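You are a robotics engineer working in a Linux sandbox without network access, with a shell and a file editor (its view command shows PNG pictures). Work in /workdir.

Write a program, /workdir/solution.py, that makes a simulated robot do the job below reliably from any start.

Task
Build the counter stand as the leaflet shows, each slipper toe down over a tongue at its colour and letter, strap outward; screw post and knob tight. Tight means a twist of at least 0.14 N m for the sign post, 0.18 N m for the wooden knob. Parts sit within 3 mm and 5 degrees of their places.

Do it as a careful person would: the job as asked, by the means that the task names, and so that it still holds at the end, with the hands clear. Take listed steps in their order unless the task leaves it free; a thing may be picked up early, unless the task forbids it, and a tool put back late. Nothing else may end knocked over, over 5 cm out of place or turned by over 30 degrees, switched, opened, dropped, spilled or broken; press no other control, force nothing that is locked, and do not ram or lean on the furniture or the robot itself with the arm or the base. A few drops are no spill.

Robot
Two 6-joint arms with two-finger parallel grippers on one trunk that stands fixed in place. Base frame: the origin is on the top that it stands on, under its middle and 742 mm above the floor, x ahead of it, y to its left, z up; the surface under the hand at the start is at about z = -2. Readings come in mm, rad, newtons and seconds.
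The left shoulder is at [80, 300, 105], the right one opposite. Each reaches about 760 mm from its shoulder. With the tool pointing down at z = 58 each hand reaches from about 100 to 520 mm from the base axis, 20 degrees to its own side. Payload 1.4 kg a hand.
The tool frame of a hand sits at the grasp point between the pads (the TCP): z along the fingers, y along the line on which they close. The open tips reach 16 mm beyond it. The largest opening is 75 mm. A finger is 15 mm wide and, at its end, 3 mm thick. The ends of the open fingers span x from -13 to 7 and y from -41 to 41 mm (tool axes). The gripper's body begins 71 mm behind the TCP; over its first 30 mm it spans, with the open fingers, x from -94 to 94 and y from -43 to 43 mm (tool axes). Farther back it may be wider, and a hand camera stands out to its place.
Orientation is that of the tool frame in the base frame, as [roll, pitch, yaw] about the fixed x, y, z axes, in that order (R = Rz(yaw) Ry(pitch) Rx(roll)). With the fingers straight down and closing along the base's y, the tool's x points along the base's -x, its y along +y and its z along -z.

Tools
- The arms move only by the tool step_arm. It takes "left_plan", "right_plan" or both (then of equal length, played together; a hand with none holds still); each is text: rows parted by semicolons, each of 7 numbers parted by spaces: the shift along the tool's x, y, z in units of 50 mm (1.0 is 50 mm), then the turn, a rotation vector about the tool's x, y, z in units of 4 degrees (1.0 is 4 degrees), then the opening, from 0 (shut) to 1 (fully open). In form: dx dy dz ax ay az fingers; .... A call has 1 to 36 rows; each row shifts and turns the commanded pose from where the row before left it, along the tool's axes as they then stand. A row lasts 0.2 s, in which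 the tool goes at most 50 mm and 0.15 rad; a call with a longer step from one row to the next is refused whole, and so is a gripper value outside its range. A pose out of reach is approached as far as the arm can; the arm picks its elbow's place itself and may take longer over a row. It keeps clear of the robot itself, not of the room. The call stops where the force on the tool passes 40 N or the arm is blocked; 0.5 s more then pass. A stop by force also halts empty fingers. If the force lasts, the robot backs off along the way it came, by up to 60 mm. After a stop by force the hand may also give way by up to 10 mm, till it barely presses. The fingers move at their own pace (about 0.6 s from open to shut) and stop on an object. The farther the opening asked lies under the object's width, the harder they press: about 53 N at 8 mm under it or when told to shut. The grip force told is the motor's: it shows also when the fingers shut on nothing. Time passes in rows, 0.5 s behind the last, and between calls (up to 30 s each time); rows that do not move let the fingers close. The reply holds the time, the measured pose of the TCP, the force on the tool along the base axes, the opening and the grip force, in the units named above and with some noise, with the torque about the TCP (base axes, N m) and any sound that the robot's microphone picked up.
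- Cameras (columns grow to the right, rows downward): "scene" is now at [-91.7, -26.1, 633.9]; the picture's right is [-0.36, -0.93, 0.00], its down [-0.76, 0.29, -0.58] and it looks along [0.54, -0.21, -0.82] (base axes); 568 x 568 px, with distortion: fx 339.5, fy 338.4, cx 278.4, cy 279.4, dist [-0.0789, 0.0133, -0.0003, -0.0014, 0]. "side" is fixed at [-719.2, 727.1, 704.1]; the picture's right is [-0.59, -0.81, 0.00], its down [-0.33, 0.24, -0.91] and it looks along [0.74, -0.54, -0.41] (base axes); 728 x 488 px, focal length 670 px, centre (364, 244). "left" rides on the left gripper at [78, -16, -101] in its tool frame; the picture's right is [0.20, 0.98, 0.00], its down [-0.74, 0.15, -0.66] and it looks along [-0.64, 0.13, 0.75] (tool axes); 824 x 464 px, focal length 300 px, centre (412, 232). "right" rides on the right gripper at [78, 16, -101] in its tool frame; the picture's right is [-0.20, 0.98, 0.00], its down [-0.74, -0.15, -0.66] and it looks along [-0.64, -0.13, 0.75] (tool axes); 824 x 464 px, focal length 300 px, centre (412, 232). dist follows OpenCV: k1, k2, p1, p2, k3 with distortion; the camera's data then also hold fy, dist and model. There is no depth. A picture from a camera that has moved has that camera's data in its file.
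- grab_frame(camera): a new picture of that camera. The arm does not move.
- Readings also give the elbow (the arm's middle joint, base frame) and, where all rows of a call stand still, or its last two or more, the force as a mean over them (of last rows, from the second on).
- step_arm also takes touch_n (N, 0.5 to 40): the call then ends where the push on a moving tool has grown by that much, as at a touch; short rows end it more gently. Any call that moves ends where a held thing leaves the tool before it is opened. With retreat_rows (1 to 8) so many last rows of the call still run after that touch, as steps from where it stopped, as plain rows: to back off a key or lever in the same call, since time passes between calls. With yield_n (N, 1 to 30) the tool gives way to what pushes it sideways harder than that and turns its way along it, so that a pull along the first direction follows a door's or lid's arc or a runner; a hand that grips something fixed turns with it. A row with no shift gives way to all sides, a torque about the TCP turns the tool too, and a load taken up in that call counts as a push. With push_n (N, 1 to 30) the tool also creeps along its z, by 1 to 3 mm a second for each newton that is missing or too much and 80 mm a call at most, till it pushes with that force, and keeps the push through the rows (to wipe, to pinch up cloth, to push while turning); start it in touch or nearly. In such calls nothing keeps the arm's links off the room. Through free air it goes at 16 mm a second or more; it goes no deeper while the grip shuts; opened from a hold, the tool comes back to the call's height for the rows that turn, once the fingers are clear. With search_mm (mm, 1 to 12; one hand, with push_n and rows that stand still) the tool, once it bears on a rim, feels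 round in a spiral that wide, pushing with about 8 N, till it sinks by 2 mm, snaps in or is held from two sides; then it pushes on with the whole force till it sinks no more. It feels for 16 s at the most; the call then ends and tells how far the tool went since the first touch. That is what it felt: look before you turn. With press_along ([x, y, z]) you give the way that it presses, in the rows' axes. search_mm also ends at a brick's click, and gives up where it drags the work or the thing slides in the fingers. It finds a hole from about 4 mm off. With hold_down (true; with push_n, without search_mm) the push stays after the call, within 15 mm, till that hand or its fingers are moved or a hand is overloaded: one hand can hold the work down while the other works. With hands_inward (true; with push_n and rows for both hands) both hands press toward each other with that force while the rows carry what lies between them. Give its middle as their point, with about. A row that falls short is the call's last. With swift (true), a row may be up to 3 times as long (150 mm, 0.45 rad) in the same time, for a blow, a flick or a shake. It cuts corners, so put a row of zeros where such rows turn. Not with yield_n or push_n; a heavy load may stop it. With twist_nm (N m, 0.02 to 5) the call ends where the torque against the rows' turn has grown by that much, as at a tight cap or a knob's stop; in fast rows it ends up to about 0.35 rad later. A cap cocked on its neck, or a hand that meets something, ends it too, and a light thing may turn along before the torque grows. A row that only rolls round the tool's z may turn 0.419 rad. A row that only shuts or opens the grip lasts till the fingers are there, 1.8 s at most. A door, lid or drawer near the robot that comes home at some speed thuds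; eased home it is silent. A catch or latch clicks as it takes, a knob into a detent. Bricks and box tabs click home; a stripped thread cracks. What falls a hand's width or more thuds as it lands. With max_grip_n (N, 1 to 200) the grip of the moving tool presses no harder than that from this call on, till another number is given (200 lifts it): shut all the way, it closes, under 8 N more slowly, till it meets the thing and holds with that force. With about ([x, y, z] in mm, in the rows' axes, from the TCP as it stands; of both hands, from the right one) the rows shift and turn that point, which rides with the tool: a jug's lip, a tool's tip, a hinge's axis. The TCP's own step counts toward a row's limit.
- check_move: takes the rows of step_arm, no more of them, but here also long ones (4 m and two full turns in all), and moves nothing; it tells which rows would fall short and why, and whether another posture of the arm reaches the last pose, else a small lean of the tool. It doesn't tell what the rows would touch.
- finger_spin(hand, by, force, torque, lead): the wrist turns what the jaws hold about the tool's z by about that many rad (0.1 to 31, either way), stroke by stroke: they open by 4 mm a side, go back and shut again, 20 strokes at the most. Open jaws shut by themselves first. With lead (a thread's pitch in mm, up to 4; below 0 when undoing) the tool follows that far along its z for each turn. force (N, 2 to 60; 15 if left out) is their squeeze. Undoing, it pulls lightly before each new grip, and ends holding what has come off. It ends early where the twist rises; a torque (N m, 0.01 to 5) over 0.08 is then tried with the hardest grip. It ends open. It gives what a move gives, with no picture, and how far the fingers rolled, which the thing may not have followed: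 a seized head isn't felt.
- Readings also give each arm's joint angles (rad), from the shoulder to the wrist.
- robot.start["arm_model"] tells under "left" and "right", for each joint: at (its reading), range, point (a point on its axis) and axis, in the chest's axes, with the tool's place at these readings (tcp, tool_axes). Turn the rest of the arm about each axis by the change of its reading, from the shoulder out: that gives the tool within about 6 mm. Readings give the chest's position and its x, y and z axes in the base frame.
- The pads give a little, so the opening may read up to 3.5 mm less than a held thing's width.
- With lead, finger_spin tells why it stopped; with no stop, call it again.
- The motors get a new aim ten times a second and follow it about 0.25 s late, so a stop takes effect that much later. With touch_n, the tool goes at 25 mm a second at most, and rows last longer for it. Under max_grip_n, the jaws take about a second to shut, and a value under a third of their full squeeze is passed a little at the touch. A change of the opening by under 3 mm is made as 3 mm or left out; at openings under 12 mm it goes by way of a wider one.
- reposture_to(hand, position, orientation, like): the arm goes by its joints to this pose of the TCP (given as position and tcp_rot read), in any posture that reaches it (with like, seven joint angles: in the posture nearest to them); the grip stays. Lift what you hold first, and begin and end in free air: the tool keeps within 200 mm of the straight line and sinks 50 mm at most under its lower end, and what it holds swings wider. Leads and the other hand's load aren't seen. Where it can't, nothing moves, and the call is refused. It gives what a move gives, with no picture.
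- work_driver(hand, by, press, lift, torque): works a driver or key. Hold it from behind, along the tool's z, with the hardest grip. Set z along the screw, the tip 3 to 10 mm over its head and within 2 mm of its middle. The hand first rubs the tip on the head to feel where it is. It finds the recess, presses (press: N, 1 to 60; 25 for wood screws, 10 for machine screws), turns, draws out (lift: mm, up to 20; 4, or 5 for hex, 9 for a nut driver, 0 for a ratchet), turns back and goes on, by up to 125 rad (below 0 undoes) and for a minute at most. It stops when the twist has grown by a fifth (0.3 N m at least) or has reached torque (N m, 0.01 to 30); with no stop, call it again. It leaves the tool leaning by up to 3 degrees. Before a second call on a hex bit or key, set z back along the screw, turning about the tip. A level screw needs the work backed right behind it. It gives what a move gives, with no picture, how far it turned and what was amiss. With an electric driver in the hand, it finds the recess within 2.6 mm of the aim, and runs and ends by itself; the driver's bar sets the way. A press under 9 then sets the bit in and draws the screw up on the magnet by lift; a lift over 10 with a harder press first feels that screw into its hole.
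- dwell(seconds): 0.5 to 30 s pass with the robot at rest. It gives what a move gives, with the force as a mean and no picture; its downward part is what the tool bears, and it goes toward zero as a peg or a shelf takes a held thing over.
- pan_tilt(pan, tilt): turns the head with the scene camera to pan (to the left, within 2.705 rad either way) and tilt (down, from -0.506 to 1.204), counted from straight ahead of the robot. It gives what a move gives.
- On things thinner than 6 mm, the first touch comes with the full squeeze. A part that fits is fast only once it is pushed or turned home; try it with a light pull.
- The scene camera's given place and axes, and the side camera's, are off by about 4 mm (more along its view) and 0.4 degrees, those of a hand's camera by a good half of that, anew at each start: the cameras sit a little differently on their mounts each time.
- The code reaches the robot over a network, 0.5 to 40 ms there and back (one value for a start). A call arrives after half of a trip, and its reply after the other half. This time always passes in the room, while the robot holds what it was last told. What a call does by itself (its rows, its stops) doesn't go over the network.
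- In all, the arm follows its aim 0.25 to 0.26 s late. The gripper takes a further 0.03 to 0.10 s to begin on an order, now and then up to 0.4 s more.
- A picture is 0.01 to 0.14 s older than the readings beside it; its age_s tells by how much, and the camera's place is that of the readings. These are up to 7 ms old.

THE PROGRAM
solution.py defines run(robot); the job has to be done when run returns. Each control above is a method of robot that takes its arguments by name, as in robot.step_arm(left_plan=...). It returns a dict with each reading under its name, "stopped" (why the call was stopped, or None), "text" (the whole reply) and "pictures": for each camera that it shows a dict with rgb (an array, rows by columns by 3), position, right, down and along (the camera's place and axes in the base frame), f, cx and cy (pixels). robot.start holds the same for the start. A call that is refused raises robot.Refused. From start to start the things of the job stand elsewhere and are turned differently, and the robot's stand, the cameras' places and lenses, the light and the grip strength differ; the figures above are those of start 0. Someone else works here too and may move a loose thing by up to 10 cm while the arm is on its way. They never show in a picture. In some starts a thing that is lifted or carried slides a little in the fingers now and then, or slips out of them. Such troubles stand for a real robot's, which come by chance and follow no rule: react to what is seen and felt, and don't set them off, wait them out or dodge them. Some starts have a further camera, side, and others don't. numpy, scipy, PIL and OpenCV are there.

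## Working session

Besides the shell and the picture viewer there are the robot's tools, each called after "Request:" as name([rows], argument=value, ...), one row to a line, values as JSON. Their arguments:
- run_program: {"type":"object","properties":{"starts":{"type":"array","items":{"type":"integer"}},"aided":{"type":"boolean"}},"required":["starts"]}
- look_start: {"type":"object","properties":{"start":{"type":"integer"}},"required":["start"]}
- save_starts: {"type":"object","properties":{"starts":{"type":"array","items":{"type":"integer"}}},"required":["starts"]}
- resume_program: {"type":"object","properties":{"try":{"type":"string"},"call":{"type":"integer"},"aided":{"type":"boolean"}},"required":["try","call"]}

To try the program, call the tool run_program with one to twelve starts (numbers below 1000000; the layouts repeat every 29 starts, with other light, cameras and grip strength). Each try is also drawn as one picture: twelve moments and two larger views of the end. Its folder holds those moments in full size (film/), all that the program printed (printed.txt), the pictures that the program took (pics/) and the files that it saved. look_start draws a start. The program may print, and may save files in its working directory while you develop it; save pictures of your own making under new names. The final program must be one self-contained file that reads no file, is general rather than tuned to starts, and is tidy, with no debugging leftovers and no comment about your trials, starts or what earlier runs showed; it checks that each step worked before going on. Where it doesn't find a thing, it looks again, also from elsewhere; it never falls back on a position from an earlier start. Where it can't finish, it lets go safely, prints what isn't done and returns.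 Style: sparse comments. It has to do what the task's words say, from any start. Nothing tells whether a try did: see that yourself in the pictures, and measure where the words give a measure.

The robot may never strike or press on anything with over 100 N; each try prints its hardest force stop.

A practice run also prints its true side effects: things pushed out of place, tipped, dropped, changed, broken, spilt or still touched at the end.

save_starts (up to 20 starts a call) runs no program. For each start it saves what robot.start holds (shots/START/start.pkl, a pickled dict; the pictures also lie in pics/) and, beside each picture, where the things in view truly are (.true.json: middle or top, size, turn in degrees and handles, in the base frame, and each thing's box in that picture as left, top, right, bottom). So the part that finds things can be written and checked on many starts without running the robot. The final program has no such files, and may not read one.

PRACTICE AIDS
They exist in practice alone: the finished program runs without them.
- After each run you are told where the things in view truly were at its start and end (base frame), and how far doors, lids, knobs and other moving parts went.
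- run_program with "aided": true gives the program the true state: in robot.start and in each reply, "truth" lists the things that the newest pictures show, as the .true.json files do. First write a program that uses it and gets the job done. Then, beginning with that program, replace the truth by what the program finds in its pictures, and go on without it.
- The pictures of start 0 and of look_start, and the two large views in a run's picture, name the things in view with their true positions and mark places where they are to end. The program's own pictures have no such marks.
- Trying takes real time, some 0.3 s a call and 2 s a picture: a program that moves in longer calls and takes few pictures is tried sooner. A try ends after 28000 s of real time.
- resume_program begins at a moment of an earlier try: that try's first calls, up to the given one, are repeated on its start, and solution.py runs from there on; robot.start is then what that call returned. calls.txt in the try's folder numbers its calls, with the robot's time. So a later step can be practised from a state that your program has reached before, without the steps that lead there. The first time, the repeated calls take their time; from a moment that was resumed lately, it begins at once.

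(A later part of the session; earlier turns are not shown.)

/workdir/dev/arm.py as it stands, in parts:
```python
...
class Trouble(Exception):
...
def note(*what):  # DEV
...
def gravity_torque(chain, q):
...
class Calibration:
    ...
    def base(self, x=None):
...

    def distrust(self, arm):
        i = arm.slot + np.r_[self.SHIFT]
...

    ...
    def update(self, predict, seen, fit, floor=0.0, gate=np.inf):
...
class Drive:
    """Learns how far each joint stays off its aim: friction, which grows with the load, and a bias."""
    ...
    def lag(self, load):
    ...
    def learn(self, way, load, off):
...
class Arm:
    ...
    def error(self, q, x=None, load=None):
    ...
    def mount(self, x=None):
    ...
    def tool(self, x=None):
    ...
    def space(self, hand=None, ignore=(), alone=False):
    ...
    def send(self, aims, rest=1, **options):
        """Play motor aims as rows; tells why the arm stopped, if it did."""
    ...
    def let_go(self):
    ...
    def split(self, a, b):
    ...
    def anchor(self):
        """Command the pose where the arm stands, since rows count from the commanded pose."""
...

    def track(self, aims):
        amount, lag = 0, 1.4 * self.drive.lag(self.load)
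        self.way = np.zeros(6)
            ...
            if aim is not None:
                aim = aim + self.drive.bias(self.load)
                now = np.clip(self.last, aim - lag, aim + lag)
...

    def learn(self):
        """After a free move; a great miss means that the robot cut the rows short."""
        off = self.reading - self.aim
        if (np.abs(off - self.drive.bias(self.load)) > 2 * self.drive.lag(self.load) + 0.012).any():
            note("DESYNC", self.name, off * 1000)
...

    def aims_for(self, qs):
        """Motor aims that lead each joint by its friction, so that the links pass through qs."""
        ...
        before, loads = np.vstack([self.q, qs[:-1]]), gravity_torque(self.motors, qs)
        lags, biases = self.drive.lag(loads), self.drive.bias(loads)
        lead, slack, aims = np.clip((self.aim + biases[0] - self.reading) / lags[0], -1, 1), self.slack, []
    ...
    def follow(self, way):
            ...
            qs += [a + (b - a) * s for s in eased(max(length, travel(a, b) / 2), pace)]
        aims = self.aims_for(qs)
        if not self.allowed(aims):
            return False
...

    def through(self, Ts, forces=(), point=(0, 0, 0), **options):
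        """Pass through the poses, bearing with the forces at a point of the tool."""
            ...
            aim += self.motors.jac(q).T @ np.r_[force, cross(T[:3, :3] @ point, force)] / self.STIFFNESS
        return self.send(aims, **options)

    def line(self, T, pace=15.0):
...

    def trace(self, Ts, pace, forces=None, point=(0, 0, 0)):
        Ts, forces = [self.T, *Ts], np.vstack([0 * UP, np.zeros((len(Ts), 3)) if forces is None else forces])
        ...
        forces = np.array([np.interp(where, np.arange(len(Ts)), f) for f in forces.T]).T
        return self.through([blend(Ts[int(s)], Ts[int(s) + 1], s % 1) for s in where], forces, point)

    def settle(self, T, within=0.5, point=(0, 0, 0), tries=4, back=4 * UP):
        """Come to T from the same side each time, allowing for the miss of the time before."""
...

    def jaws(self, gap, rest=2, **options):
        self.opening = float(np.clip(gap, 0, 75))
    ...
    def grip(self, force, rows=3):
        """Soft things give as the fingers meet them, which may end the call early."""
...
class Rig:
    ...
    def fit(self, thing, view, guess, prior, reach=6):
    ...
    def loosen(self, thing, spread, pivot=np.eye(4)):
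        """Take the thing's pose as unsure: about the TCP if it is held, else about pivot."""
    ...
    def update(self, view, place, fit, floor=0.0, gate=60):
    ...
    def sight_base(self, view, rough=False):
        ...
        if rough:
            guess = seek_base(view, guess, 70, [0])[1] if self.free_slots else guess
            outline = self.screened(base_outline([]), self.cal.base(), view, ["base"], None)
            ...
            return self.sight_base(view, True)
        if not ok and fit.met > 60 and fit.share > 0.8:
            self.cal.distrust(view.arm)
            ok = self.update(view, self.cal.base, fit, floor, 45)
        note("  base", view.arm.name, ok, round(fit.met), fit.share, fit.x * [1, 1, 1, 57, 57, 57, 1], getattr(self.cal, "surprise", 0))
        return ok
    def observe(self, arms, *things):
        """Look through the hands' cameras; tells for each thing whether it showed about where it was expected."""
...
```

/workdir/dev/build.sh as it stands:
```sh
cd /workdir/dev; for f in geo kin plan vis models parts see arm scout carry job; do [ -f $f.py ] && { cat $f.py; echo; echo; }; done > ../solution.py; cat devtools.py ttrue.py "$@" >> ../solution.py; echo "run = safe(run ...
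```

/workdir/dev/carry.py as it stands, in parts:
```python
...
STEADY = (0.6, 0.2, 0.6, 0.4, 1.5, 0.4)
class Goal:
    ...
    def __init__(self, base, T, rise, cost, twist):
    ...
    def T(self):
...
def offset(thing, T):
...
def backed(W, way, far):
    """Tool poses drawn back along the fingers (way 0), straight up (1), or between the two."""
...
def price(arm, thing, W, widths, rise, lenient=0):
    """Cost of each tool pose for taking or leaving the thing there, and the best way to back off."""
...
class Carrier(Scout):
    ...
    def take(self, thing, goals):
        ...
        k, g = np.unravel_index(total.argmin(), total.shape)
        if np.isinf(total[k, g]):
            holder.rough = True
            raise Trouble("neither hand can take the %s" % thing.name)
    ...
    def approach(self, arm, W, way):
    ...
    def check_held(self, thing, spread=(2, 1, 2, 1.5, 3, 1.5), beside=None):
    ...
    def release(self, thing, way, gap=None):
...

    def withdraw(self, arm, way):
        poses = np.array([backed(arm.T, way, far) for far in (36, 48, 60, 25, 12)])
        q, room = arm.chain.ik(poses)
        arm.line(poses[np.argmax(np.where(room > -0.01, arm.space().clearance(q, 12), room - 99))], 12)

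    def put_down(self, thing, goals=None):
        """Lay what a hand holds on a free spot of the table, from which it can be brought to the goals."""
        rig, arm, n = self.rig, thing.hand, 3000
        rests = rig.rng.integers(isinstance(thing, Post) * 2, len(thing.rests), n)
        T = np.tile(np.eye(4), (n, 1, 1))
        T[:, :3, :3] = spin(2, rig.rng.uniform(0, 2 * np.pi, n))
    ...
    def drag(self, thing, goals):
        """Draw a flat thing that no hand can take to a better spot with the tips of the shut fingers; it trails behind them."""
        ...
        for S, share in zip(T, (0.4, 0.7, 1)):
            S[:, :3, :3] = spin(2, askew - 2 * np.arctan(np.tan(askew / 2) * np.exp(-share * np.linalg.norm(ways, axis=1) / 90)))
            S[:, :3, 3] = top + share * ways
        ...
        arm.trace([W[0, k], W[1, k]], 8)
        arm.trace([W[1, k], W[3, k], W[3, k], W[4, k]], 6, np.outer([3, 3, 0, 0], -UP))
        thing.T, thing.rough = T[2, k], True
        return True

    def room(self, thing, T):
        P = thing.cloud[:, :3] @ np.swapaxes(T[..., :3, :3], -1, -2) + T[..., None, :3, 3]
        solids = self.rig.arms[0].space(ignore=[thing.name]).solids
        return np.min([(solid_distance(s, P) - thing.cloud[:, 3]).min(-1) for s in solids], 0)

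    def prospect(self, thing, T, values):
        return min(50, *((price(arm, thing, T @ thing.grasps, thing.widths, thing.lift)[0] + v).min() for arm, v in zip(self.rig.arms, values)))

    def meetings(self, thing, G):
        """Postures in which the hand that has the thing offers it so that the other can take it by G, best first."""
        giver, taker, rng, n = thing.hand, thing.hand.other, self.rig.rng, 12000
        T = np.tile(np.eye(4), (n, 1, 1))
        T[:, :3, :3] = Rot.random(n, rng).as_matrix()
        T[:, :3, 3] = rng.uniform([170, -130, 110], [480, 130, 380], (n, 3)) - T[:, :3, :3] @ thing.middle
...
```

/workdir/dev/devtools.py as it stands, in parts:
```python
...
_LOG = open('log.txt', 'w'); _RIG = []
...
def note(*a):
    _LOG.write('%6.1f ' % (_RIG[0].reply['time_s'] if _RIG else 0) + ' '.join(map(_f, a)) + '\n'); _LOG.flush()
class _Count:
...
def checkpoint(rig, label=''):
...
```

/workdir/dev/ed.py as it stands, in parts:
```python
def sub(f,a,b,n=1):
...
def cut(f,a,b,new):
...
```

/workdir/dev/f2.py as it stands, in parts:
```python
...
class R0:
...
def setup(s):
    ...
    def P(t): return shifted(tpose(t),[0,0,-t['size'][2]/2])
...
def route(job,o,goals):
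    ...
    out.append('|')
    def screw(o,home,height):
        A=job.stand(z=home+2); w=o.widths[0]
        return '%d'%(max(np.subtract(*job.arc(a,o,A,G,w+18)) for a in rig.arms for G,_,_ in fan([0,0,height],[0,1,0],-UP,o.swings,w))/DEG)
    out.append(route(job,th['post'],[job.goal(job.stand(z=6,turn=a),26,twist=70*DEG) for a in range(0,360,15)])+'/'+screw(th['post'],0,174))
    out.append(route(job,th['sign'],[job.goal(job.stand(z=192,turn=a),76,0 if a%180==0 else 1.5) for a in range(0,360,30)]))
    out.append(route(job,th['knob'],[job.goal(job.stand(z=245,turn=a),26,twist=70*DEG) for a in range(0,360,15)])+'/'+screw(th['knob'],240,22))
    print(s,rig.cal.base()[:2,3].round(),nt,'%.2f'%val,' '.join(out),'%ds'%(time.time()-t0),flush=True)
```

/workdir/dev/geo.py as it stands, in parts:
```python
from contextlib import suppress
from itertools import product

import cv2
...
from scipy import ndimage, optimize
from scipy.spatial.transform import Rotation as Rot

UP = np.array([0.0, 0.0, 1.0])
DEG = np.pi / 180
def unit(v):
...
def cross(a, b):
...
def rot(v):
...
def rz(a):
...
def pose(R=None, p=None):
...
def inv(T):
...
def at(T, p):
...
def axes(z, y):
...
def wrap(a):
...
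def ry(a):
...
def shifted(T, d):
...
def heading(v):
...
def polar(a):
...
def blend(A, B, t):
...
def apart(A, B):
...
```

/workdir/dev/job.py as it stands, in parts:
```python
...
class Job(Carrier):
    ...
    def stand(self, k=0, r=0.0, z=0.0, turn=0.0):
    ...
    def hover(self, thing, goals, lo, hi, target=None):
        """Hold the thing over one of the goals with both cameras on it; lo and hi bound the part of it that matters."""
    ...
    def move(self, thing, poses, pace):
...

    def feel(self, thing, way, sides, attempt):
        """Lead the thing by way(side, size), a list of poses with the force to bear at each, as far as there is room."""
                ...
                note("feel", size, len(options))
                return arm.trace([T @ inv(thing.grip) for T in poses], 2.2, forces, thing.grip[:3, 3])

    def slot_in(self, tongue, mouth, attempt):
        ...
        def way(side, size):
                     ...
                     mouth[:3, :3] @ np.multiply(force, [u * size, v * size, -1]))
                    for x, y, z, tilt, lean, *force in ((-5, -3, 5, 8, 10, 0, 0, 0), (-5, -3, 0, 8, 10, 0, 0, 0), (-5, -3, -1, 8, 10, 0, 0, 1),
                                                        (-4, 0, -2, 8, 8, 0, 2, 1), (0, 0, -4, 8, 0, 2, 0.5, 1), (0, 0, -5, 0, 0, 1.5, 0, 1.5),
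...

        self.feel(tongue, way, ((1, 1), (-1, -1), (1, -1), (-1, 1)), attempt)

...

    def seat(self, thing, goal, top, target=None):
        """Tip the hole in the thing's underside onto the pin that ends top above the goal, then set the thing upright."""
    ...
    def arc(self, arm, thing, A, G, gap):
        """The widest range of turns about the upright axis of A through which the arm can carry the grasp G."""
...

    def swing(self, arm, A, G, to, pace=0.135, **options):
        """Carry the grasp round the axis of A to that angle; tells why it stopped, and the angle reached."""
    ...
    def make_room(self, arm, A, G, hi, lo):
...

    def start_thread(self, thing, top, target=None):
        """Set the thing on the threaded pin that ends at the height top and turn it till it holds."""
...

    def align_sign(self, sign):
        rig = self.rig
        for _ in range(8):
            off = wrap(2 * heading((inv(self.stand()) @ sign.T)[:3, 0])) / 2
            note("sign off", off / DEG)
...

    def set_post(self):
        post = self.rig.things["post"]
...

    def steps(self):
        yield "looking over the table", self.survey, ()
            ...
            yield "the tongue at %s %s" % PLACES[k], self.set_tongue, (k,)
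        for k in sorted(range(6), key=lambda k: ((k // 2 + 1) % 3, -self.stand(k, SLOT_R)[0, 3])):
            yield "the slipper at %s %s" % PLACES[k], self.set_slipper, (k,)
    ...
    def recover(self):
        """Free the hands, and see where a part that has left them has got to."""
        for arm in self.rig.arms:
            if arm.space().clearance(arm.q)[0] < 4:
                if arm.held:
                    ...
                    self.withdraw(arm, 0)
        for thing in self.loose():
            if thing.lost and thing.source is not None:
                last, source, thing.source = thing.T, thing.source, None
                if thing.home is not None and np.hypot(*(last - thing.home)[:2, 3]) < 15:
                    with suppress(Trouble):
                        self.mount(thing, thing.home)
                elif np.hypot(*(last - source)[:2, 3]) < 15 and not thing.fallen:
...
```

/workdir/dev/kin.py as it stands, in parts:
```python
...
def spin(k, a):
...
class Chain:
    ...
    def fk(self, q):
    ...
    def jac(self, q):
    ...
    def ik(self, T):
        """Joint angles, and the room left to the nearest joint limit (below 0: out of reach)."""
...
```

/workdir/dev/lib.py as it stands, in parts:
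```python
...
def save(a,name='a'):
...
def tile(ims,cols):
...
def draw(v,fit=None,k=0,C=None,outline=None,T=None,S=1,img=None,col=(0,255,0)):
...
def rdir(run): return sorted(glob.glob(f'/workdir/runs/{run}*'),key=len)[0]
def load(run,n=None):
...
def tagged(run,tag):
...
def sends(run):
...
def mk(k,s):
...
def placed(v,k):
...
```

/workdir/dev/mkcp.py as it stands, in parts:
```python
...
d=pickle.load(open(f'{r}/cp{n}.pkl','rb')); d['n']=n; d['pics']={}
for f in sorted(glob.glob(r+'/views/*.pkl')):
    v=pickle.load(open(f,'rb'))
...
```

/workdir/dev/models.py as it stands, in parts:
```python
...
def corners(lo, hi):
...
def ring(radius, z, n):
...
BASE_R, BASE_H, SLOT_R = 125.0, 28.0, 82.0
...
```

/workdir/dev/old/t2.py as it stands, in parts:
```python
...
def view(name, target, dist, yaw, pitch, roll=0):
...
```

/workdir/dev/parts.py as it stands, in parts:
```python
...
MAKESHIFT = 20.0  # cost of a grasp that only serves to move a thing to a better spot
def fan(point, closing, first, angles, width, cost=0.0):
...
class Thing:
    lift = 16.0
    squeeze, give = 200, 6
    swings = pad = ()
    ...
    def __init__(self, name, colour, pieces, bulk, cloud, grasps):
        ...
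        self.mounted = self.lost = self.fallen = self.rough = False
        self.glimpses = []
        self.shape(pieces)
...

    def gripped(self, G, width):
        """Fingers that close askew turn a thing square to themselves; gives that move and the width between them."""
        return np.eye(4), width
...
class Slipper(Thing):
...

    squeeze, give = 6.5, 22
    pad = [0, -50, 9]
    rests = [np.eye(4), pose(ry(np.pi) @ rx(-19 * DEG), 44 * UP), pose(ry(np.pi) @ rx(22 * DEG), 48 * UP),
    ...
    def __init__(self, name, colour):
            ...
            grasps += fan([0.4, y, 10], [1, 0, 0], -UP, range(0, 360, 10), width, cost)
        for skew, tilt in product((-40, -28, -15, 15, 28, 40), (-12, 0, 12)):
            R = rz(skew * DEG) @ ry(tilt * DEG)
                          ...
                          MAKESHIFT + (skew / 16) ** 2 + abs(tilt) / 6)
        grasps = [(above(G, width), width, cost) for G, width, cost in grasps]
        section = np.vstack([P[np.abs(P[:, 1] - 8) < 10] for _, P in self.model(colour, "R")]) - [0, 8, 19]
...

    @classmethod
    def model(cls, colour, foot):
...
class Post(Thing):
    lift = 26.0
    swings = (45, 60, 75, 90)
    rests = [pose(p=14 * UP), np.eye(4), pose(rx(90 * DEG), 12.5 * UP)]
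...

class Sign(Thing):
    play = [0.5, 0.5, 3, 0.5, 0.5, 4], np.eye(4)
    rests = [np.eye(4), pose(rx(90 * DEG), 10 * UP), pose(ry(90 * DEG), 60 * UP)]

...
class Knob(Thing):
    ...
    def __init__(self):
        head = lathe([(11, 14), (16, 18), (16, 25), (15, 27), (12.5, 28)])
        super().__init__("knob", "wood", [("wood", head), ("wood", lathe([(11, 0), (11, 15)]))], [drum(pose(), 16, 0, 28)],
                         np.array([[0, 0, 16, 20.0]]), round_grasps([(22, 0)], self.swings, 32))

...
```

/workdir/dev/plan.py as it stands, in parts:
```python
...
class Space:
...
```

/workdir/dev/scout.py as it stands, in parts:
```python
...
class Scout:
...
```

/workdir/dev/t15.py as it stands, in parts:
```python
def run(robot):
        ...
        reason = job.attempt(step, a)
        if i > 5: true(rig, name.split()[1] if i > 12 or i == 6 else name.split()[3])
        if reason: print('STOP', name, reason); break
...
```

```bash
cd /workdir/dev; python3 - <<'EOF'
from lib import *
run='024_start16'
ims=[]
for n in (149,150,152,153):
    v=load(run,n); T=placed(v,'post'); S=3
    im=draw(v,outline=mk('post',{}).outline,T=T,S=S)
    c=(v.project(at(T,[0,0,40]))*S).astype(int); x0=np.clip(c[0]-180,0,im.shape[1]-360); y0=np.clip(c[1]-220,0,im.shape[0]-440)
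    ims.append(im[y0:y0+440,x0:x0+360])
save(tile(ims,4))
for f in tagged(run,'post'):
    v=load(f); s=v.d['things']['post']
    if s['hand'] and v.d['cam']=='left':
        if 'g0' not in globals(): g0=s['grip']
        print(v.n, untwist(g0@inv(s['grip']))*[1,1,1,57,57,57], untwist(inv(v.d['base'])@placed(v,'post'))[:3], (inv(v.d['base'])@placed(v,'post'))[:2,2]*57)
print(inv(g0))
EOF
```

```text
110 [-0. -0. -0.  0.  0.  0.] [ 2.6  -2.77 27.62] [-0.36  0.61]
113 [-0.94 -0.3   2.08 -0.24  1.12 -0.12] [ 1.62 -3.36 16.02] [-0.21  0.81]
117 [-1.12 -0.29  2.11 -0.21  0.95 -0.17] [ 0.88 -2.82 17.33] [-0.06  0.43]
122 [-1.17 -0.27  2.25 -0.18 -0.18 -0.25] [ 0.43 -2.82 18.49] [-0.09  0.44]
127 [-1.25 -0.21  2.34 -0.18 -1.38 -0.28] [ 0.35 -3.04 17.8 ] [-0.07  0.69]
131 [-1.44 -0.22  2.37 -0.12 -2.6  -0.39] [-0.43 -2.19 18.67] [0.03 0.28]
135 [-1.59 -0.22  2.38 -0.13 -3.34 -0.37] [ 0.59 -0.83 19.66] [-0.01  0.07]
140 [-1.7  -0.2   2.35 -0.13 -3.68 -0.38] [ 0.28 -1.09 17.26] [-0.08  0.38]
145 [-1.78 -0.18  2.39 -0.15 -5.21 -0.36] [ 0.5   0.8  18.31] [-0.15 -0.15]
150 [-1.84 -0.16  2.32 -0.19 -5.9  -0.32] [-1.21 -3.04 19.96] [0.01 0.43]
153 [-1.97 -0.19  2.34 -0.19 -6.55 -0.32] [-4.99  3.34  3.61] [ 0.03 -0.26]
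[[ -0.5   -0.     0.87   0.63]
 [  0.     1.     0.     0.73]
 [ -0.87   0.    -0.5  174.75]
 [  0.     0.     0.     1.  ]]
```

View /workdir/v/a.jpg

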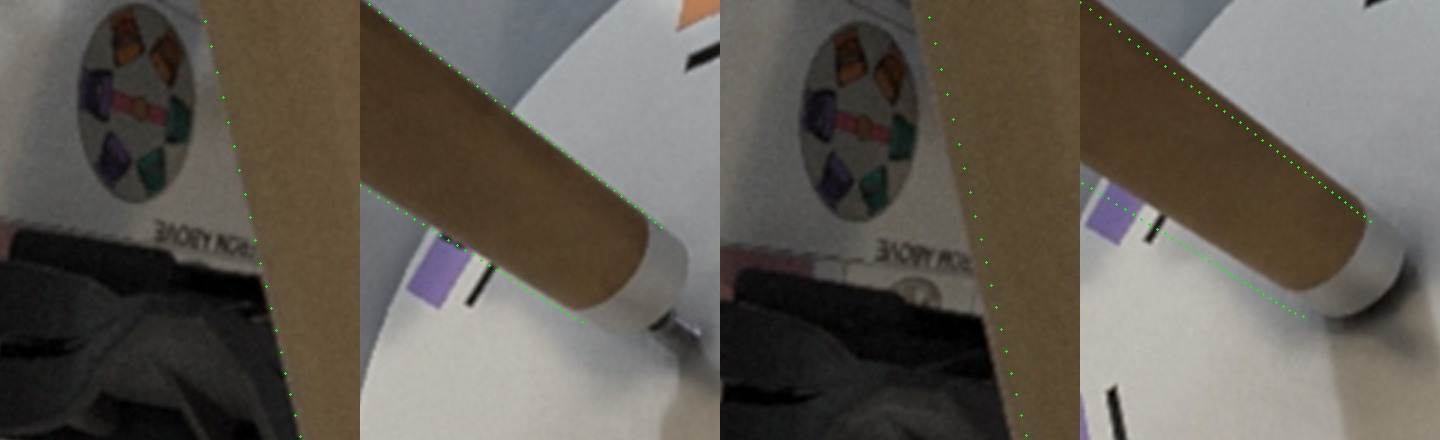

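```bash
cd /workdir/dev; cat > f4.py <<'EOF'
from f2 import *
for s in (5,7,10,15,19,6,21,27):
    rig,job,nt,val=setup(s); th=rig.things; th['post'].T=job.stand(); th['sign'].T=job.stand(z=190); o=th['knob']; out=[]
    for k in range(6): job.slippers[k].T=job.stand(k,62,82)@pose(axes([1,0,0],-UP))
    for sw in (38,45,50,55,60,65,75,90):
        out.append('%d:'%sw+'/'.join('%d'%(max(np.subtract(*job.arc(a,o,job.stand(z=z),G,42)) for a in rig.arms for G,_,_ in fan([0,0,26],[0,1,0],-UP,[sw],32))/DEG) for z in (248,268)))
    print(s,*out)
for name,com in (('post',[0,0,100]),('sign',[0,0,25]),('knob',[0,0,16]),('slipper',[0,3,12]),('tongue',[0,0,60])):
    X,Y=[],[]
    for run in ('024_start6','024_start21','024_start16','024_start10','022_start3','022_start6'):
        V={}
        for f in sorted(glob.glob(rdir(run)+'/views/*.pkl'))[:260]:
            d=pickle.load(open(f,'rb')); V[int(f[-8:-4])]=[(s['hand'],s['grip']) for k,s in d['things'].items() if name in k and s['hand']]
        for s in sends(run):
            h=V.get(s['n']+1) or V.get(s['n']+3)
            if h and h[0][0]==s['arm'] and len(s['aims'])>6 and not s['stop'] and np.abs(s['aims'][-1]-s['aims'][0]).max()>.4:
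                c=Chain(s['arm']); q=s['reading']; F=np.array([0,0,-1.]); t=c.jac(q).T@np.r_[F,cross(c.fk(q)[:3,:3]@at(h[0][1],com),F)]/Arm.STIFFNESS
                way=np.sign(s['aims'][-1]-s['aims'][-4]); X+=list(t[3:]); Y+=list((q-s['aim']+way*Drive().lag(gravity_torque(c,q)))[3:])
    X,Y=np.array(X),np.array(Y); w=X@Y/(X@X); print(name,len(X)//3,'weight %.2f N'%w,'res',np.std(Y-w*X)*1000)
EOF
python3 f4.py
```

```text
5 38:0/0 45:0/0 50:54/18 55:78/60 60:89/78 65:102/96 75:119/114 90:114/114
7 38:0/0 45:0/0 50:48/12 55:71/60 60:96/77 65:102/96 75:119/113 90:119/119
10 38:0/0 45:0/0 50:30/0 55:66/42 60:78/66 65:96/83 75:114/108 90:114/114
15 38:0/0 45:0/0 50:48/0 55:72/48 60:83/72 65:96/96 75:119/108 90:119/119
19 38:47/0 45:71/60 50:96/84 55:96/96 60:107/96 65:107/107 75:120/120 90:120/120
6 38:41/0 45:78/60 50:90/78 55:101/90 60:107/101 65:114/107 75:114/114 90:120/120
21 38:47/0 45:78/66 50:89/78 55:102/89 60:108/102 65:114/108 75:119/114 90:120/114
27 38:42/0 45:65/42 50:65/65 55:77/65 60:77/77 65:77/77 75:90/78 90:126/126
post 4 weight 0.98 N res 4.000507765989422
sign 3 weight 0.41 N res 6.8737500850802755
knob 3 weight -0.27 N res 3.28476005449375
slipper 19 weight 0.24 N res 8.433312066009613
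tongue 12 weight 0.09 N res 4.890518725214302
```

```bash
cd /workdir
cat > solution.py <<'EOF'
import numpy as np
from PIL import Image
def run(robot):
    ims=[]
    def j(o,n=1,**k):
        r=robot.step_arm(left_plan=';'.join(['0 0 0 0 0 0 %f'%(o/75)]*n),**k)
        print(o,k,'t',r['time_s'],r['left_finger_gap'],r['left_finger_force'],r['left_position'],r.get('heard'),(r['stopped'] or '')[:50])
        ims.append(robot.grab_frame(camera='left')['pictures']['left']['rgb'][::2,::2])
    j(0,1,max_grip_n=6.5); j(0,3,max_grip_n=3); j(0,3,max_grip_n=1)
    for o in (50,54,58,62,66,75): j(o)
    Image.fromarray(np.vstack([np.hstack(ims[i:i+3]) for i in (0,3,6)])).save('x.jpg')
EOF
```

```text
(no output)
```

Request:
resume_program(try="024_start11", call=146)

```text
start 11: the program ran to its end; ended at 306 s after 18 calls; force stops 0; side effects: stand purple left on the floor; picture: runs/025_start11/film.png
truly, at the start (base frame, mm): stand base middle [362.0, -169.0, 15.0], turned -88.0 degrees; small orange right-foot slipper middle [436.0, -578.0, 19.0], turned -18.0 degrees; small orange left-foot slipper middle [436.0, 260.0, 19.0], turned -176.0 degrees; small purple right-foot slipper middle [173.0, 191.0, 19.0], turned -85.0 degrees; small purple left-foot slipper middle [677.0, -422.0, 19.0], turned -179.0 degrees; small teal right-foot slipper middle [142.0, -592.0, 19.0], turned 12.0 degrees; small teal left-foot slipper middle [335.0, 255.0, 19.0], turned 171.0 degrees; wooden tongue middle [257.0, 55.0, 61.0], turned -97.0 degrees; wooden tongue middle [291.0, 51.0, 61.0], turned -97.0 degrees; wooden tongue middle [331.0, 45.0, 61.0], turned -97.0 degrees; wooden tongue middle [376.0, 39.0, 61.0], turned -97.0 degrees; wooden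 tongue middle [416.0, 34.0, 61.0], turned -97.0 degrees; wooden tongue middle [450.0, 30.0, 61.0], turned -97.0 degrees; stand sign middle [159.0, -89.0, 20.0], turned 98.0 degrees; sign post middle [568.0, -232.0, 134.0], turned -48.0 degrees; wooden knob middle [339.0, -340.0, 9.0], turned 118.0 degrees
truly, at the end (base frame, mm): stand base middle [362.0, -169.0, 15.0], turned -88.0 degrees; small orange right-foot slipper middle [436.0, -578.0, 19.0], turned -18.0 degrees; small orange left-foot slipper middle [436.0, 260.0, 19.0], turned -176.0 degrees; small purple right-foot slipper middle [173.0, 191.0, 19.0], turned -85.0 degrees; small purple left-foot slipper middle [578.0, 179.0, -721.0], turned -47.0 degrees; small teal right-foot slipper middle [142.0, -592.0, 19.0], turned 12.0 degrees; small teal left-foot slipper middle [335.0, 255.0, 19.0], turned 171.0 degrees; wooden tongue middle [257.0, 55.0, 61.0], turned -97.0 degrees; wooden tongue middle [291.0, 51.0, 61.0], turned -97.0 degrees; wooden tongue middle [331.0, 45.0, 61.0], turned -97.0 degrees; wooden tongue middle [376.0, 39.0, 61.0], turned -97.0 degrees; wooden tongue middle [416.0, 34.0, 61.0], turned -97.0 degrees; wooden tongue middle [450.0, 30.0, 61.0], turned -97.0 degrees; stand sign middle [159.0, -89.0, 20.0], turned 98.0 degrees; sign post middle [568.0, -232.0, 134.0], turned -48.0 degrees; wooden knob middle [339.0, -340.0, 9.0], turned 118.0 degrees
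0 {'max_grip_n': 6.5} t 296.7 42.0 9.7 [287.5, 494.4, 82.2] None 
0 {'max_grip_n': 3} t 297.9 43.7 6.5 [286.7, 494.8, 81.8] None 
0 {'max_grip_n': 1} t 299.1 44.5 5.7 [286.6, 494.6, 81.7] None 
50 {} t 300.5 49.8 0.2 [286.8, 494.5, 81.6] thud 
54 {} t 301.5 53.8 0.1 [286.7, 494.7, 81.6] None 
58 {} t 302.4 57.8 0.0 [286.2, 494.2, 81.6] None 
62 {} t 303.4 61.7 0.1 [286.0, 493.8, 81.5] None 
66 {} t 304.4 65.7 0.1 [285.8, 493.7, 80.9] None 
75 {} t 305.4 74.8 0.1 [285.7, 493.7, 80.9] None
```

```bash
cd /workdir/dev; python3 - <<'EOF'
from lib import *
a=np.array(Image.open('/workdir/runs/025_start11/x.jpg')); fs=sorted(glob.glob('/workdir/runs/025_start11/film/*'))
ims=[np.array(Image.open(f).convert('RGB')) for f in fs]; print(len(fs),ims[0].shape)
save(tile([a[:232,:412],a[:232,824:],a[232:464,:412]]+[cv2.resize(ims[k],(412,int(412*ims[0].shape[0]/ims[0].shape[1]))) for k in (0,4,5)],3))
EOF
```

```text
12 (400, 640, 3)
```

View /workdir/v/a.jpg

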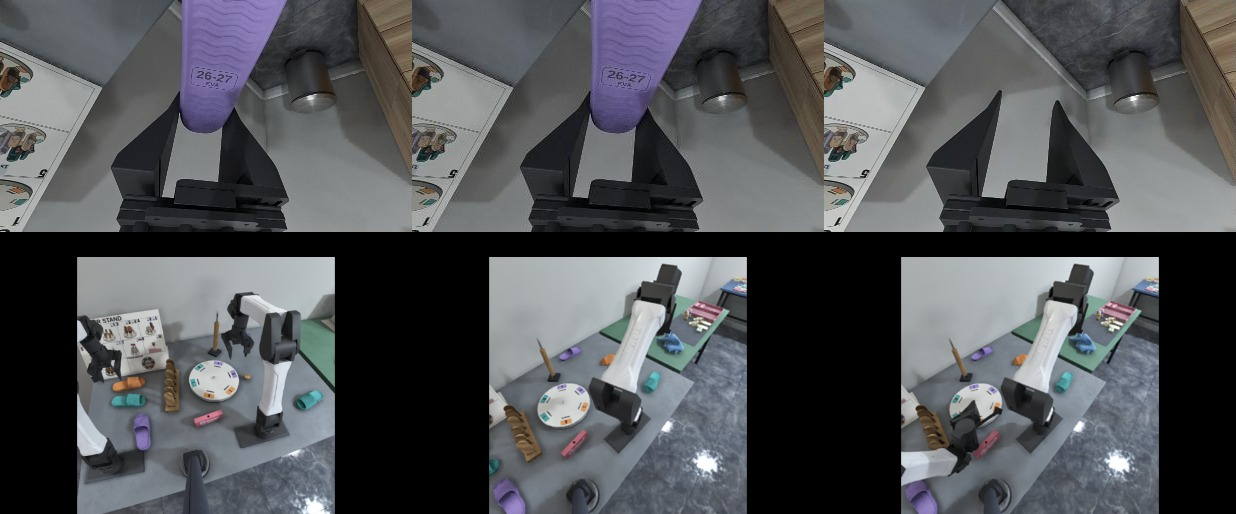

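```bash
cd /workdir; cd dev; cat > e.py <<'EOF'
from ed import *
# parts
cut('parts.py','        for skew, tilt in product((-40','        grasps = [(above(G, width), width','')
cut('parts.py','''    def gripped(self, G, width):
        if G[1, 3] > -30''','    @classmethod','')
sub('geo.py','from itertools import product\n','')
sub('geo.py','from scipy.spatial.transform','from scipy.spatial import ConvexHull\nfrom scipy.spatial.transform')
sub('parts.py','    lift = 16.0\n','    lift, weight = 16.0, 0.1\n')
sub('parts.py','    lift = 26.0\n','    lift, weight = 26.0, 1.0\n')
sub('parts.py','    squeeze, give = 6.5, 22\n','    squeeze, give, weight = 6.5, 22, 0.25\n')
sub('parts.py','class Sign(Thing):\n','class Sign(Thing):\n    weight = 0.5\n')
sub('parts.py','round_grasps([(22, 0)], self.swings, 32))','round_grasps([(22, 0)], self.swings, 32) + [(G @ pose(p=[2.5, 0, 2.5]), w, cost) for G, w, cost in shallow])')
sub('parts.py','''        super().__init__("knob"''','''        shallow = [grasp for grasp in round_grasps([(32.5, 1.5)], [55], 32) if grasp[0][2, 0] > 0]
        super().__init__("knob"''')
# arm
sub('arm.py','''    def distrust(self, arm):''','''    def shake_base(self, far):
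        self.P[self.BASE, self.BASE] += np.diag([far, far, 0, far / 130]) ** 2

    def distrust(self, arm):''')
sub('arm.py','''        if not ok and fit.met > 60 and fit.share > 0.8:
            self.cal.distrust(view.arm)
            ok = self.update(view, self.cal.base, fit, floor, 45)
''','''        for far in (1, 30):
            if not ok and fit.met > 60 and fit.share > 0.8:
                self.cal.distrust(view.arm)
                self.cal.shake_base(far)
                ok = self.update(view, self.cal.base, fit, floor, 45)
''')
sub('arm.py','seek_base(view, guess, 70, [0])','seek_base(view, guess, 110, [0])')
sub('arm.py','''    def track(self, aims):
        amount, lag = 0, 1.4 * self.drive.lag(self.load)''','''    def yields(self, q, force, point):
        """How far the joints give under a force at a point of the tool."""
        return self.motors.jac(q).T @ np.r_[force, cross(self.motors.fk(q)[:3, :3] @ point, force)] / self.STIFFNESS

    def droop(self, q):
        return self.yields(q, -self.held.weight * UP, at(self.held.grip, self.held.middle)) if self.held else np.zeros(6)

    def track(self, aims):
        amount, lag, bias = 0, 1.4 * self.drive.lag(self.load), self.drive.bias(self.load) + self.droop(self.reading)''')
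sub('arm.py','aim = aim + self.drive.bias(self.load)','aim = aim + bias')
cut('arm.py','        off = self.reading - self.aim\n','    def aims_for','''        off, lag = self.reading - self.aim - self.droop(self.reading), 1.5 * self.drive.lag(self.load) + 0.003
        excess = off - np.clip(off, self.drive.bias(self.load) - lag, self.drive.bias(self.load) + lag)
        far, turn = apart(*self.motors.fk(np.array([self.reading, self.reading - excess])))
        if far > 4 or turn > 0.02:
            note("DESYNC", self.name, off * 1000, far, turn)
            self.anchor()
        elif np.abs(excess).max() < 0.008:
            self.drive.learn(self.way, self.load, off)

''')
sub('arm.py','self.drive.lag(loads), self.drive.bias(loads)','self.drive.lag(loads), self.drive.bias(loads) + [self.droop(q) for q in qs]')
sub('arm.py','''    def through(self, Ts, forces=(), point=(0, 0, 0), **options):''','''    def through(self, Ts, forces=(), point=(0, 0, 0), trim=0, **options):''')
cut('arm.py','''        aims = self.aims_for(qs)
        for aim, q, T, force''','''        return self.send(aims, **options)''','''        aims = self.aims_for(qs) + trim
        for aim, q, force in zip(aims, qs, forces):
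            aim += self.yields(q, force, point)
''')
sub('arm.py','forces=None, point=(0, 0, 0)):','forces=None, point=(0, 0, 0), trim=0):')
sub('arm.py','for s in where], forces, point)','for s in where], forces, point, trim)')
cut('arm.py','    def settle(','    def jaws(','''    def settle(self, T, within, point, tries):
        """Come down to T again and again, allowing for the miss of the time before; gives that allowance."""
        goal, start = self.chain.ik(np.array([T, shifted(T, 4 * UP)]))[0]
        way, load = np.where(goal > start, 1, -1), gravity_torque(self.motors, goal)
        lag = self.drive.lag(load)
        lead = plain = way * (lag + self.PLAY) - self.error(goal) - self.drive.bias(load) - self.droop(goal)
        for k in range(tries):
            wound = start + lead - way * (2.8 * lag + 2 * self.PLAY)
            first = start + lead - way * 0.5 * lag
            self.send([wound, wound, *(first + (goal + lead - first) * s for s in (0, 0.4, 0.7, 0.9, 1))])
            miss = at(self.T, point) - at(T, point)
            note("   settle", way, (goal - self.q) * 1000, (self.aim - self.reading) * 1000, miss)
            if np.linalg.norm(miss * [1, 1, 0.5]) < within:
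                break
            lead = lead + (goal - self.q) * (1 if k == 0 else 0.6)
        return lead - plain

''')
# scout
sub('scout.py','''        for thing in self.loose():
            self.make_sure(thing)

''','''        for thing in self.loose():
            self.make_sure(thing)
        feet = [at(t.T, t.points) for t in self.loose()] + [at(rig.cal.base(), ring(BASE_R, 0, 12)[0]), corners([20, -345, 0], [100, 345, 0])]
        rig.table = ConvexHull(np.vstack(feet)[:, :2]).equations

''')
# carry
sub('carry.py','''        return np.min([(solid_distance(s, P) - thing.cloud[:, 3]).min(-1) for s in solids], 0)
''','''        inside = 30 - (P[..., :2] @ self.rig.table[:, :2].T + self.rig.table[:, 2]).max((-1, -2))
        return np.min([inside] + [(solid_distance(s, P) - thing.cloud[:, 3]).min(-1) for s in solids], 0)
''')
sub('carry.py','''    def room(self, thing, T):
''','''    def room(self, thing, T):
        """How far the thing at these poses is from all others, and from the end of what is known to be table."""
''')
cut('carry.py','    def prospect(','    def meetings','''    def prospect(self, thing, T, values):
        """Cost of taking the thing from T once the stand is full."""
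        self.rig.fixed["slippers"] = [drum(self.rig.cal.base(), 114, 0, 166)]
        costs = [(price(arm, thing, T @ thing.grasps, thing.widths, thing.lift)[0] + v).min() for arm, v in zip(self.rig.arms, values)]
        del self.rig.fixed["slippers"]
        return min(50, *costs)

''')
sub('carry.py','spin(2, askew - 2 * np.arctan(np.tan(askew / 2) * np.exp(-share * np.linalg.norm(ways, axis=1) / 90)))','spin(2, 2 * np.arctan(np.tan(askew / 2) * np.exp(-share * np.linalg.norm(ways, axis=1) / 130)) - askew)')
sub('carry.py','np.outer([3, 3, 0, 0], -UP))','np.outer([3, 3, 0, 0], -UP) + np.outer([0, 2.5, 0, 0], unit(ways[k])))')
sub('carry.py','''        if np.isinf(total[k, g]):
''','''        if thing.pad and holder is thing and total[k, g] > MAKESHIFT and thing.drags < 5 and self.drag(thing, goals):
            return
        if np.isinf(total[k, g]):
''')
sub('carry.py','thing.T, thing.rough = T[2, k], True','thing.T, thing.rough, thing.drags = T[2, k], True, thing.drags + 1')
sub('parts.py','self.glimpses = []','self.glimpses, self.drags = [], 0')
cut('carry.py','    def withdraw(','    def put_down','''    def withdraw(self, arm, way):
        start, shares = arm.T, (0.3, 0.6, 1, 1, 1)
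        anywhere = [shifted(start, 45 * unit(d)) for d in self.rig.rng.normal(size=(120, 3))]
        for poses in ([backed(start, way, far) for far in (36, 48, 60)], anywhere):
            q, room = arm.chain.ik(np.array([[blend(start, T, s) for s in shares] for T in poses]))
            clear = arm.space().clearance(q.reshape(-1, 6), 12).reshape(room.shape).sum(1)
            if room.min(1).max() > -0.02:
                return arm.line(poses[np.argmax(np.where(room.min(1) > -0.02, clear, -np.inf))], 12)

''')
# job
sub('job.py','def feel(self, thing, way, sides, attempt):','def feel(self, thing, way, sides, attempt, within):')
sub('job.py','''                return arm.trace([T @ inv(thing.grip) for T in poses], 2.2, forces, thing.grip[:3, 3])''','''                self.move(thing, [shifted(poses[0], 4 * UP)], 7)
                trim = arm.settle(poses[0] @ inv(thing.grip), within, thing.grip[:3, 3], 4)
                return arm.trace([T @ inv(thing.grip) for T in poses[1:]], 2.2, forces[1:], thing.grip[:3, 3], trim)''')
sub('job.py','(1, -1), (-1, 1)), attempt)','(1, -1), (-1, 1)), attempt, 2)')
sub('job.py','((-5, -3, 5, 8, 10, 0, 0, 0), (-5, -3, 0, 8, 10, 0, 0, 0), (-5, -3, -1, 8, 10, 0, 0, 1),','((-5, -2.3, 4, 8, 10, 0, 0, 0), (-5, -2.3, 0, 8, 10, 0, 0, 0), (-5, -2.3, -1, 8, 10, 0, 0, 1),')
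cut('job.py','    def seat(','    def swing(','''    def seat(self, thing, goal, top, depth, target=None):
        """Tip the hole in the thing's underside onto the pin that ends top above the goal, then set the thing upright."""
        def way(side, size):
            tip, D = shifted(goal.T, top * UP), rz(side * DEG)
            size = size * (1 if target else 0.35)
            return [(tip @ pose(D @ ry(tilt * size * DEG) @ D.T, D @ [x * size, 0, z]), tip[:3, :3] @ D @ [-pull * size, 0, -push])
                    for x, z, tilt, pull, push in ((1.5, 3, 8, 0, 0), (1.5, -1, 8, 0, 0), (1.5, -2, 8, 0, 0.5), (0, -2, 8, 1.3, 0.5),
                                                   (0, -3, 0, 0.6, 1), (0, -6, 0, 0, 0.5))]

        for attempt in range(12):
            self.move(thing, [shifted(goal.T, (top + 8) * UP)], 4)
            thing.hand.learn()
            self.check_held(thing, STEADY, target)
            self.feel(thing, way, (0, 180, 90, 270), attempt, 0.8)
            note("seat", attempt, offset(thing, goal.T) - top * UP, thing.hand.force)
            if offset(thing, goal.T)[2] < top - depth + 0.5:
                self.check_held(thing, STEADY, target)
                note("seated?", offset(thing, goal.T) - top * UP)
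                if offset(thing, goal.T)[2] < top - depth and np.hypot(*offset(thing, goal.T)[:2]) < 1.2 * depth:
                    return
        raise Trouble("the %s does not go onto its pin" % thing.name)

    def arc(self, arm, thing, A, G, gap, widest=True):
        """The widest or the nearest range of turns about the axis of A through which the arm can carry the grasp G."""
        angles = np.arange(-360, 361, 6) * DEG
        turns = np.tile(np.eye(4), (len(angles), 1, 1))
        turns[:, :3, :3] = spin(2, angles)
        q, room = arm.chain.ik(A @ turns @ G)
        ok = room > (0.12 if widest else 0.03)
        if ok.any():
            ok[ok] = arm.space(hand_balls(gap, 9), [thing.name], True).clearance(q[ok], 14) > (12 if widest else 9)
        runs, count = ndimage.label(ok)
        spans = [angles[runs == k + 1] for k in range(count)]
        span = max(spans, key=lambda a: len(a) if widest else -np.abs(a).min(), default=[0.0])
        return span[-1], span[0]

''')
cut('job.py','    def start_thread(','    def align_sign(','''    def goals(self, thing):
        if isinstance(thing, Sign):
            return [self.goal(self.stand(z=192, turn=a), 76, 0 if a % 180 == 0 else 1.5) for a in range(0, 360, 30)]
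        z = 6 if isinstance(thing, Post) else 248
        return [self.goal(self.stand(z=z, turn=a), 22, twist=70 * DEG) for a in range(0, 360, 15)]

    def start_thread(self, thing, depth, target=None):
        """Set the thing on its threaded pin, which enters it by depth, and turn it till it holds."""
        goal, way = self.hover(thing, self.goals(thing), [-13, -13, -110 if target else -20], [13, 13, 28 if target else 60], target)
        arm = thing.hand
        for _ in range(4):
            self.seat(thing, goal, depth, 0.55 * depth, target)
            A, G = shifted(goal.T, -2 * UP), inv(thing.grip)
            hi, lo = self.arc(arm, thing, goal.T, G, thing.width + 12, False)
            self.make_room(arm, A, G, hi, lo)
            arm.turned, thing.mounted = 0, True
            self.swing(arm, A, G, hi, 0.1)
            self.swing(arm, A, G, lo, 0.1)
            before = offset(thing, goal.T)[2]
            arm.line(shifted(arm.T, 6.5 * UP), 2)
            thing.mounted = offset(thing, goal.T)[2] - before < 3
            note("thread", hi / DEG, lo / DEG, before, offset(thing, goal.T)[2] - before, arm.force)
            if thing.mounted:
                arm.anchor()
                arm.let_go()
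                arm.jaws(thing.width + 18)
                thing.T = shifted(goal.T, -0.5 * UP)
                self.rig.cal.shake_base(1)
                self.swing(arm, goal.T, G, 0)
                return self.withdraw(arm, way)
            self.swing(arm, shifted(goal.T, (depth + 4) * UP), G, 0, 0.1)
        raise Trouble("the thread of the %s does not catch" % thing.name)

    def wrench(self, thing, A, height):
        """The arm and grasp with the longest stroke round the thing, that stroke, and the angle and way to come in at."""
        options, width = [], thing.widths[0]
        for arm in self.rig.arms:
            for G, _, _ in fan([0, 0, height], [0, 1, 0], -UP, thing.swings, width):
                hi, lo = self.arc(arm, thing, A, G, width + 18)
                angles = np.linspace(hi, lo, 9)
                cost, ways = price(arm, thing, np.array([A @ pose(rz(a)) @ G for a in angles]), np.full(9, width + 8), 0)
                options.append((cost.min() / 20 + lo - hi, arm, G, hi, lo, angles[cost.argmin()], ways[cost.argmin()]))
        best = min(options, key=lambda option: option[0])
        if best[0] > -20 * DEG:
            raise Trouble("no room to turn the %s" % thing.name)
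        return best[1:]

    def screw(self, thing, home, height, torque, firm):
        """Run the thing down till it stops at the torque, give it a firm last twist, and feel that it holds the torque."""
        rig, gap = self.rig, thing.widths[0] + 18
        start = at(inv(self.stand()), thing.T[:3, 3])[2]
        arm, G, hi, lo, entry, way = self.wrench(thing, self.stand(z=home + 1), height)
        note("SCREW", arm.name, G[:3, 2], G[2, 0], hi / DEG, lo / DEG, entry / DEG, start)
        A = self.stand(z=start)
        self.make_room(arm, A, G, hi, lo)
        arm.opening, arm.turned = gap, entry
        self.approach(arm, A @ pose(rz(entry)) @ G, way)
        rig.loosen(thing, *thing.play)
        rig.observe([arm], thing)
        arm.line(self.stand(z=start) @ pose(rz(entry)) @ G, 10)

        def stroke(length, pace, limit):
            self.swing(arm, A, G, hi)
            arm.learn()
            arm.grip(200, 2)
            if abs(arm.gap - thing.widths[0]) > 6:
                raise Trouble("the fingers miss the %s" % thing.name)
            stop, reached = self.swing(arm, A, G, max(hi - length, lo), pace, twist_nm=limit)
            note("stroke", turns, limit, stop and stop[:60], (hi - reached) / DEG, arm.gap, arm.torque, arm.force)
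            arm.jaws(gap)
            return "torque" in (stop or ""), hi - reached

        turns, tight = 0.0, False
        while not tight and turns < 10:
            A = self.stand(z=max(home, start - 1.25 * turns))
            stopped, angle = stroke(np.pi, 0.135, torque)
            turns += max(angle, 1) / (2 * np.pi)
            if stopped:
                stroke(25 * DEG, 0.03, firm)
                tight = stroke(20 * DEG, 0.03, torque)[0]
        self.swing(arm, A, G, entry)
        self.withdraw(arm, way)
        rig.cal.shake_base(2)
        self.mount(thing, self.stand(z=home))
        if not tight or at(inv(self.stand()), thing.T[:3, 3])[2] > home + 2.5:
            raise Trouble("the %s does not get tight" % thing.name)

    def thread_sign(self, sign, post):
        goal, way = self.hover(sign, self.goals(sign), [-40, -10, -110], [40, 10, 50], post)
        sign.home = shifted(goal.T, -2 * UP)
        self.seat(sign, goal, 59, 3.5, post)
        for _ in range(8):
            z = offset(sign, goal.T)[2]
            note("sign down", offset(sign, goal.T), sign.hand.force)
            if z < 2:
                break
            rocking = [goal.T @ pose(rot(polar(a) * 1.5 * DEG * (a < 6)), max(z - 3.5 * a, -2) * UP) for a in np.arange(1, 5) * np.pi / 2]
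            self.move(sign, rocking, 3)
        self.release(sign, way)
        self.mount(sign, shifted(goal.T, -2 * UP))

''')
cut('job.py','    def set_post(','    def steps(','''    def clear_way(self):
        """Move the sign and the knob now if the slippers on the stand would keep the hands from them."""
        for thing in (self.rig.things[name] for name in ("sign", "knob")):
            with suppress(Trouble):
                for _ in range(3):
                    if not thing.hand and not thing.lost and self.prospect(thing, thing.T, [thing.costs] * 2) > MAKESHIFT + 5:
                        self.take(thing, self.goals(thing))
            if thing.hand:
                self.put_down(thing, self.goals(thing))

    def set_post(self):
        post = self.rig.things["post"]
        if not post.mounted:
            self.start_thread(post, 6)
        self.screw(post, 0, 174, 0.18, 0.3)

    def set_sign(self):
        sign = self.rig.things["sign"]
        if not sign.mounted:
            self.thread_sign(sign, self.rig.things["post"])
        self.align_sign(sign)

    def set_knob(self):
        knob, sign = self.rig.things["knob"], self.rig.things["sign"]
        if not knob.mounted:
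            self.start_thread(knob, 3, sign)
        for _ in range(3):
            self.screw(knob, 240, 24, 0.21, 0.26)
            self.mount(sign, sign.T)
            if abs(self.skew(sign)) < 3.2 * DEG:
                return
            self.align_sign(sign)
        raise Trouble("the sign turns with the knob")

''')
sub('job.py','''    def align_sign(self, sign):''','''    def skew(self, sign):
        return wrap(2 * heading((inv(self.stand()) @ sign.T)[:3, 0])) / 2

    def align_sign(self, sign):''')
sub('job.py','off = wrap(2 * heading((inv(self.stand()) @ sign.T)[:3, 0])) / 2','off = self.skew(sign)')
sub('job.py','''        for k in sorted(range(6), key=lambda k: ((k // 2''','''        yield "making room round the stand", self.clear_way, ()
        for k in sorted(range(6), key=lambda k: ((k // 2''')
cut('job.py','''            if arm.space().clearance(arm.q)[0] < 4:''','''        for thing in self.loose():
            if thing.lost and''','''            if arm.held and arm.held.mounted:
                arm.let_go()
            for _ in range(2):
                if arm.space().clearance(arm.q)[0] < 4:
                    if not arm.held:
                        arm.jaws(max(arm.opening, arm.gap + 10))
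                    self.withdraw(arm, int(bool(arm.held)))
''')
sub('t15.py',"if i > 5: true(rig, name.split()[1] if i > 12 or i == 6 else name.split()[3])","if i > 5 and i != 7: true(rig, name.split()[1] if i > 13 or i == 6 else name.split()[3])")
sub('devtools.py',"    _LOG.write('%6.1f '","    if a[0] == 'TROUBLE' and _RIG: checkpoint(_RIG[0])\n    _LOG.write('%6.1f '")
cut('f2.py','    def screw(o','    print(s,rig','''    def screw(o,home,height):
        w=job.wrench(o,job.stand(z=home+1),height); return '%d'%((w[2]-w[3])/DEG)
    for n,a in (('post',(0,174)),('sign',0),('knob',(240,24))):
        p=job.prospect(th[n],th[n].T,[th[n].costs]*2) if th[n].T is not None else 0
        out.append(('!%d'%p)*int(p>20)+route(job,th[n],job.goals(th[n]))+('/'+screw(th[n],*a) if a else ''))
''')
EOF
python3 e.py; sh fall.sh | sed 's/\].*|/]/' | paste - -
```

```text
0 [ 394. -194.] r1/126 r5t r4/113 10s	1 [402. 194.] l1/131 l1 l5/114 9s
2 [ 406. -135.] r1/132 rl0 r5/119 12s	3 [ 366. -195.] r1/125 r2t r5/113 9s
4 [ 360. -126.] r1/126 r3t r5/114 11s	5 [519. 129.] l1/125 rl0 SHIFT20/119 11s
6 [376. 105.] r1/126 rl[50]1 l5/114 13s	7 [ 538. -187.] r1/119 rl1 SHIFT20/119 9s
8 [355. 122.] r1/132 l3t l4/114 10s	9 [400. 150.] l1/132 l1 l5/119 7s
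10 [ 551. -207.] r1/125 rl[50]1 SHIFT20/114 8s	11 [ 362. -169.] r1/126 r2t r5/114 10s
41 [422. 163.] l1/131 l2t l3/120 12s	13 [370. 180.] l1/126 !50NO(inf,0.6) l5/114 12s
14 [ 369. -143.] r1/132 !23rl1 r3/114 10s	15 [522. 144.] l1/119 l1 SHIFT20/119 11s
16 [ 390. -157.] r1/132 r3t r4/119 9s	17 [360. 161.] r2/126 l2t l5/114 11s
18 [375. 205.] l1/126 l3t l5/113 11s	19 [408. 137.] l1/132 l2t SHIFT20/120 11s
20 [ 279. -208.] r2/102 !50SHIFT23 r7/102 10s	21 [418. 173.] l1/131 lr1 l5/119 9s
22 [303. 133.] r1/120 !24lr[50]2t l5/120 10s	23 [368. 265.] l1/120 l3t l5/107 10s
24 [393. 236.] l1/126 l3t l5/113 10s	25 [374. 160.] l1/126 l3t l5/114 12s
26 [ 344. -181.] r1/120 r3t r5/108 8s	27 [287. 230.] r2/107 l1 l6/90 8s
28 [366. 133.] l1/126 lr0 l3/114 12s	
```

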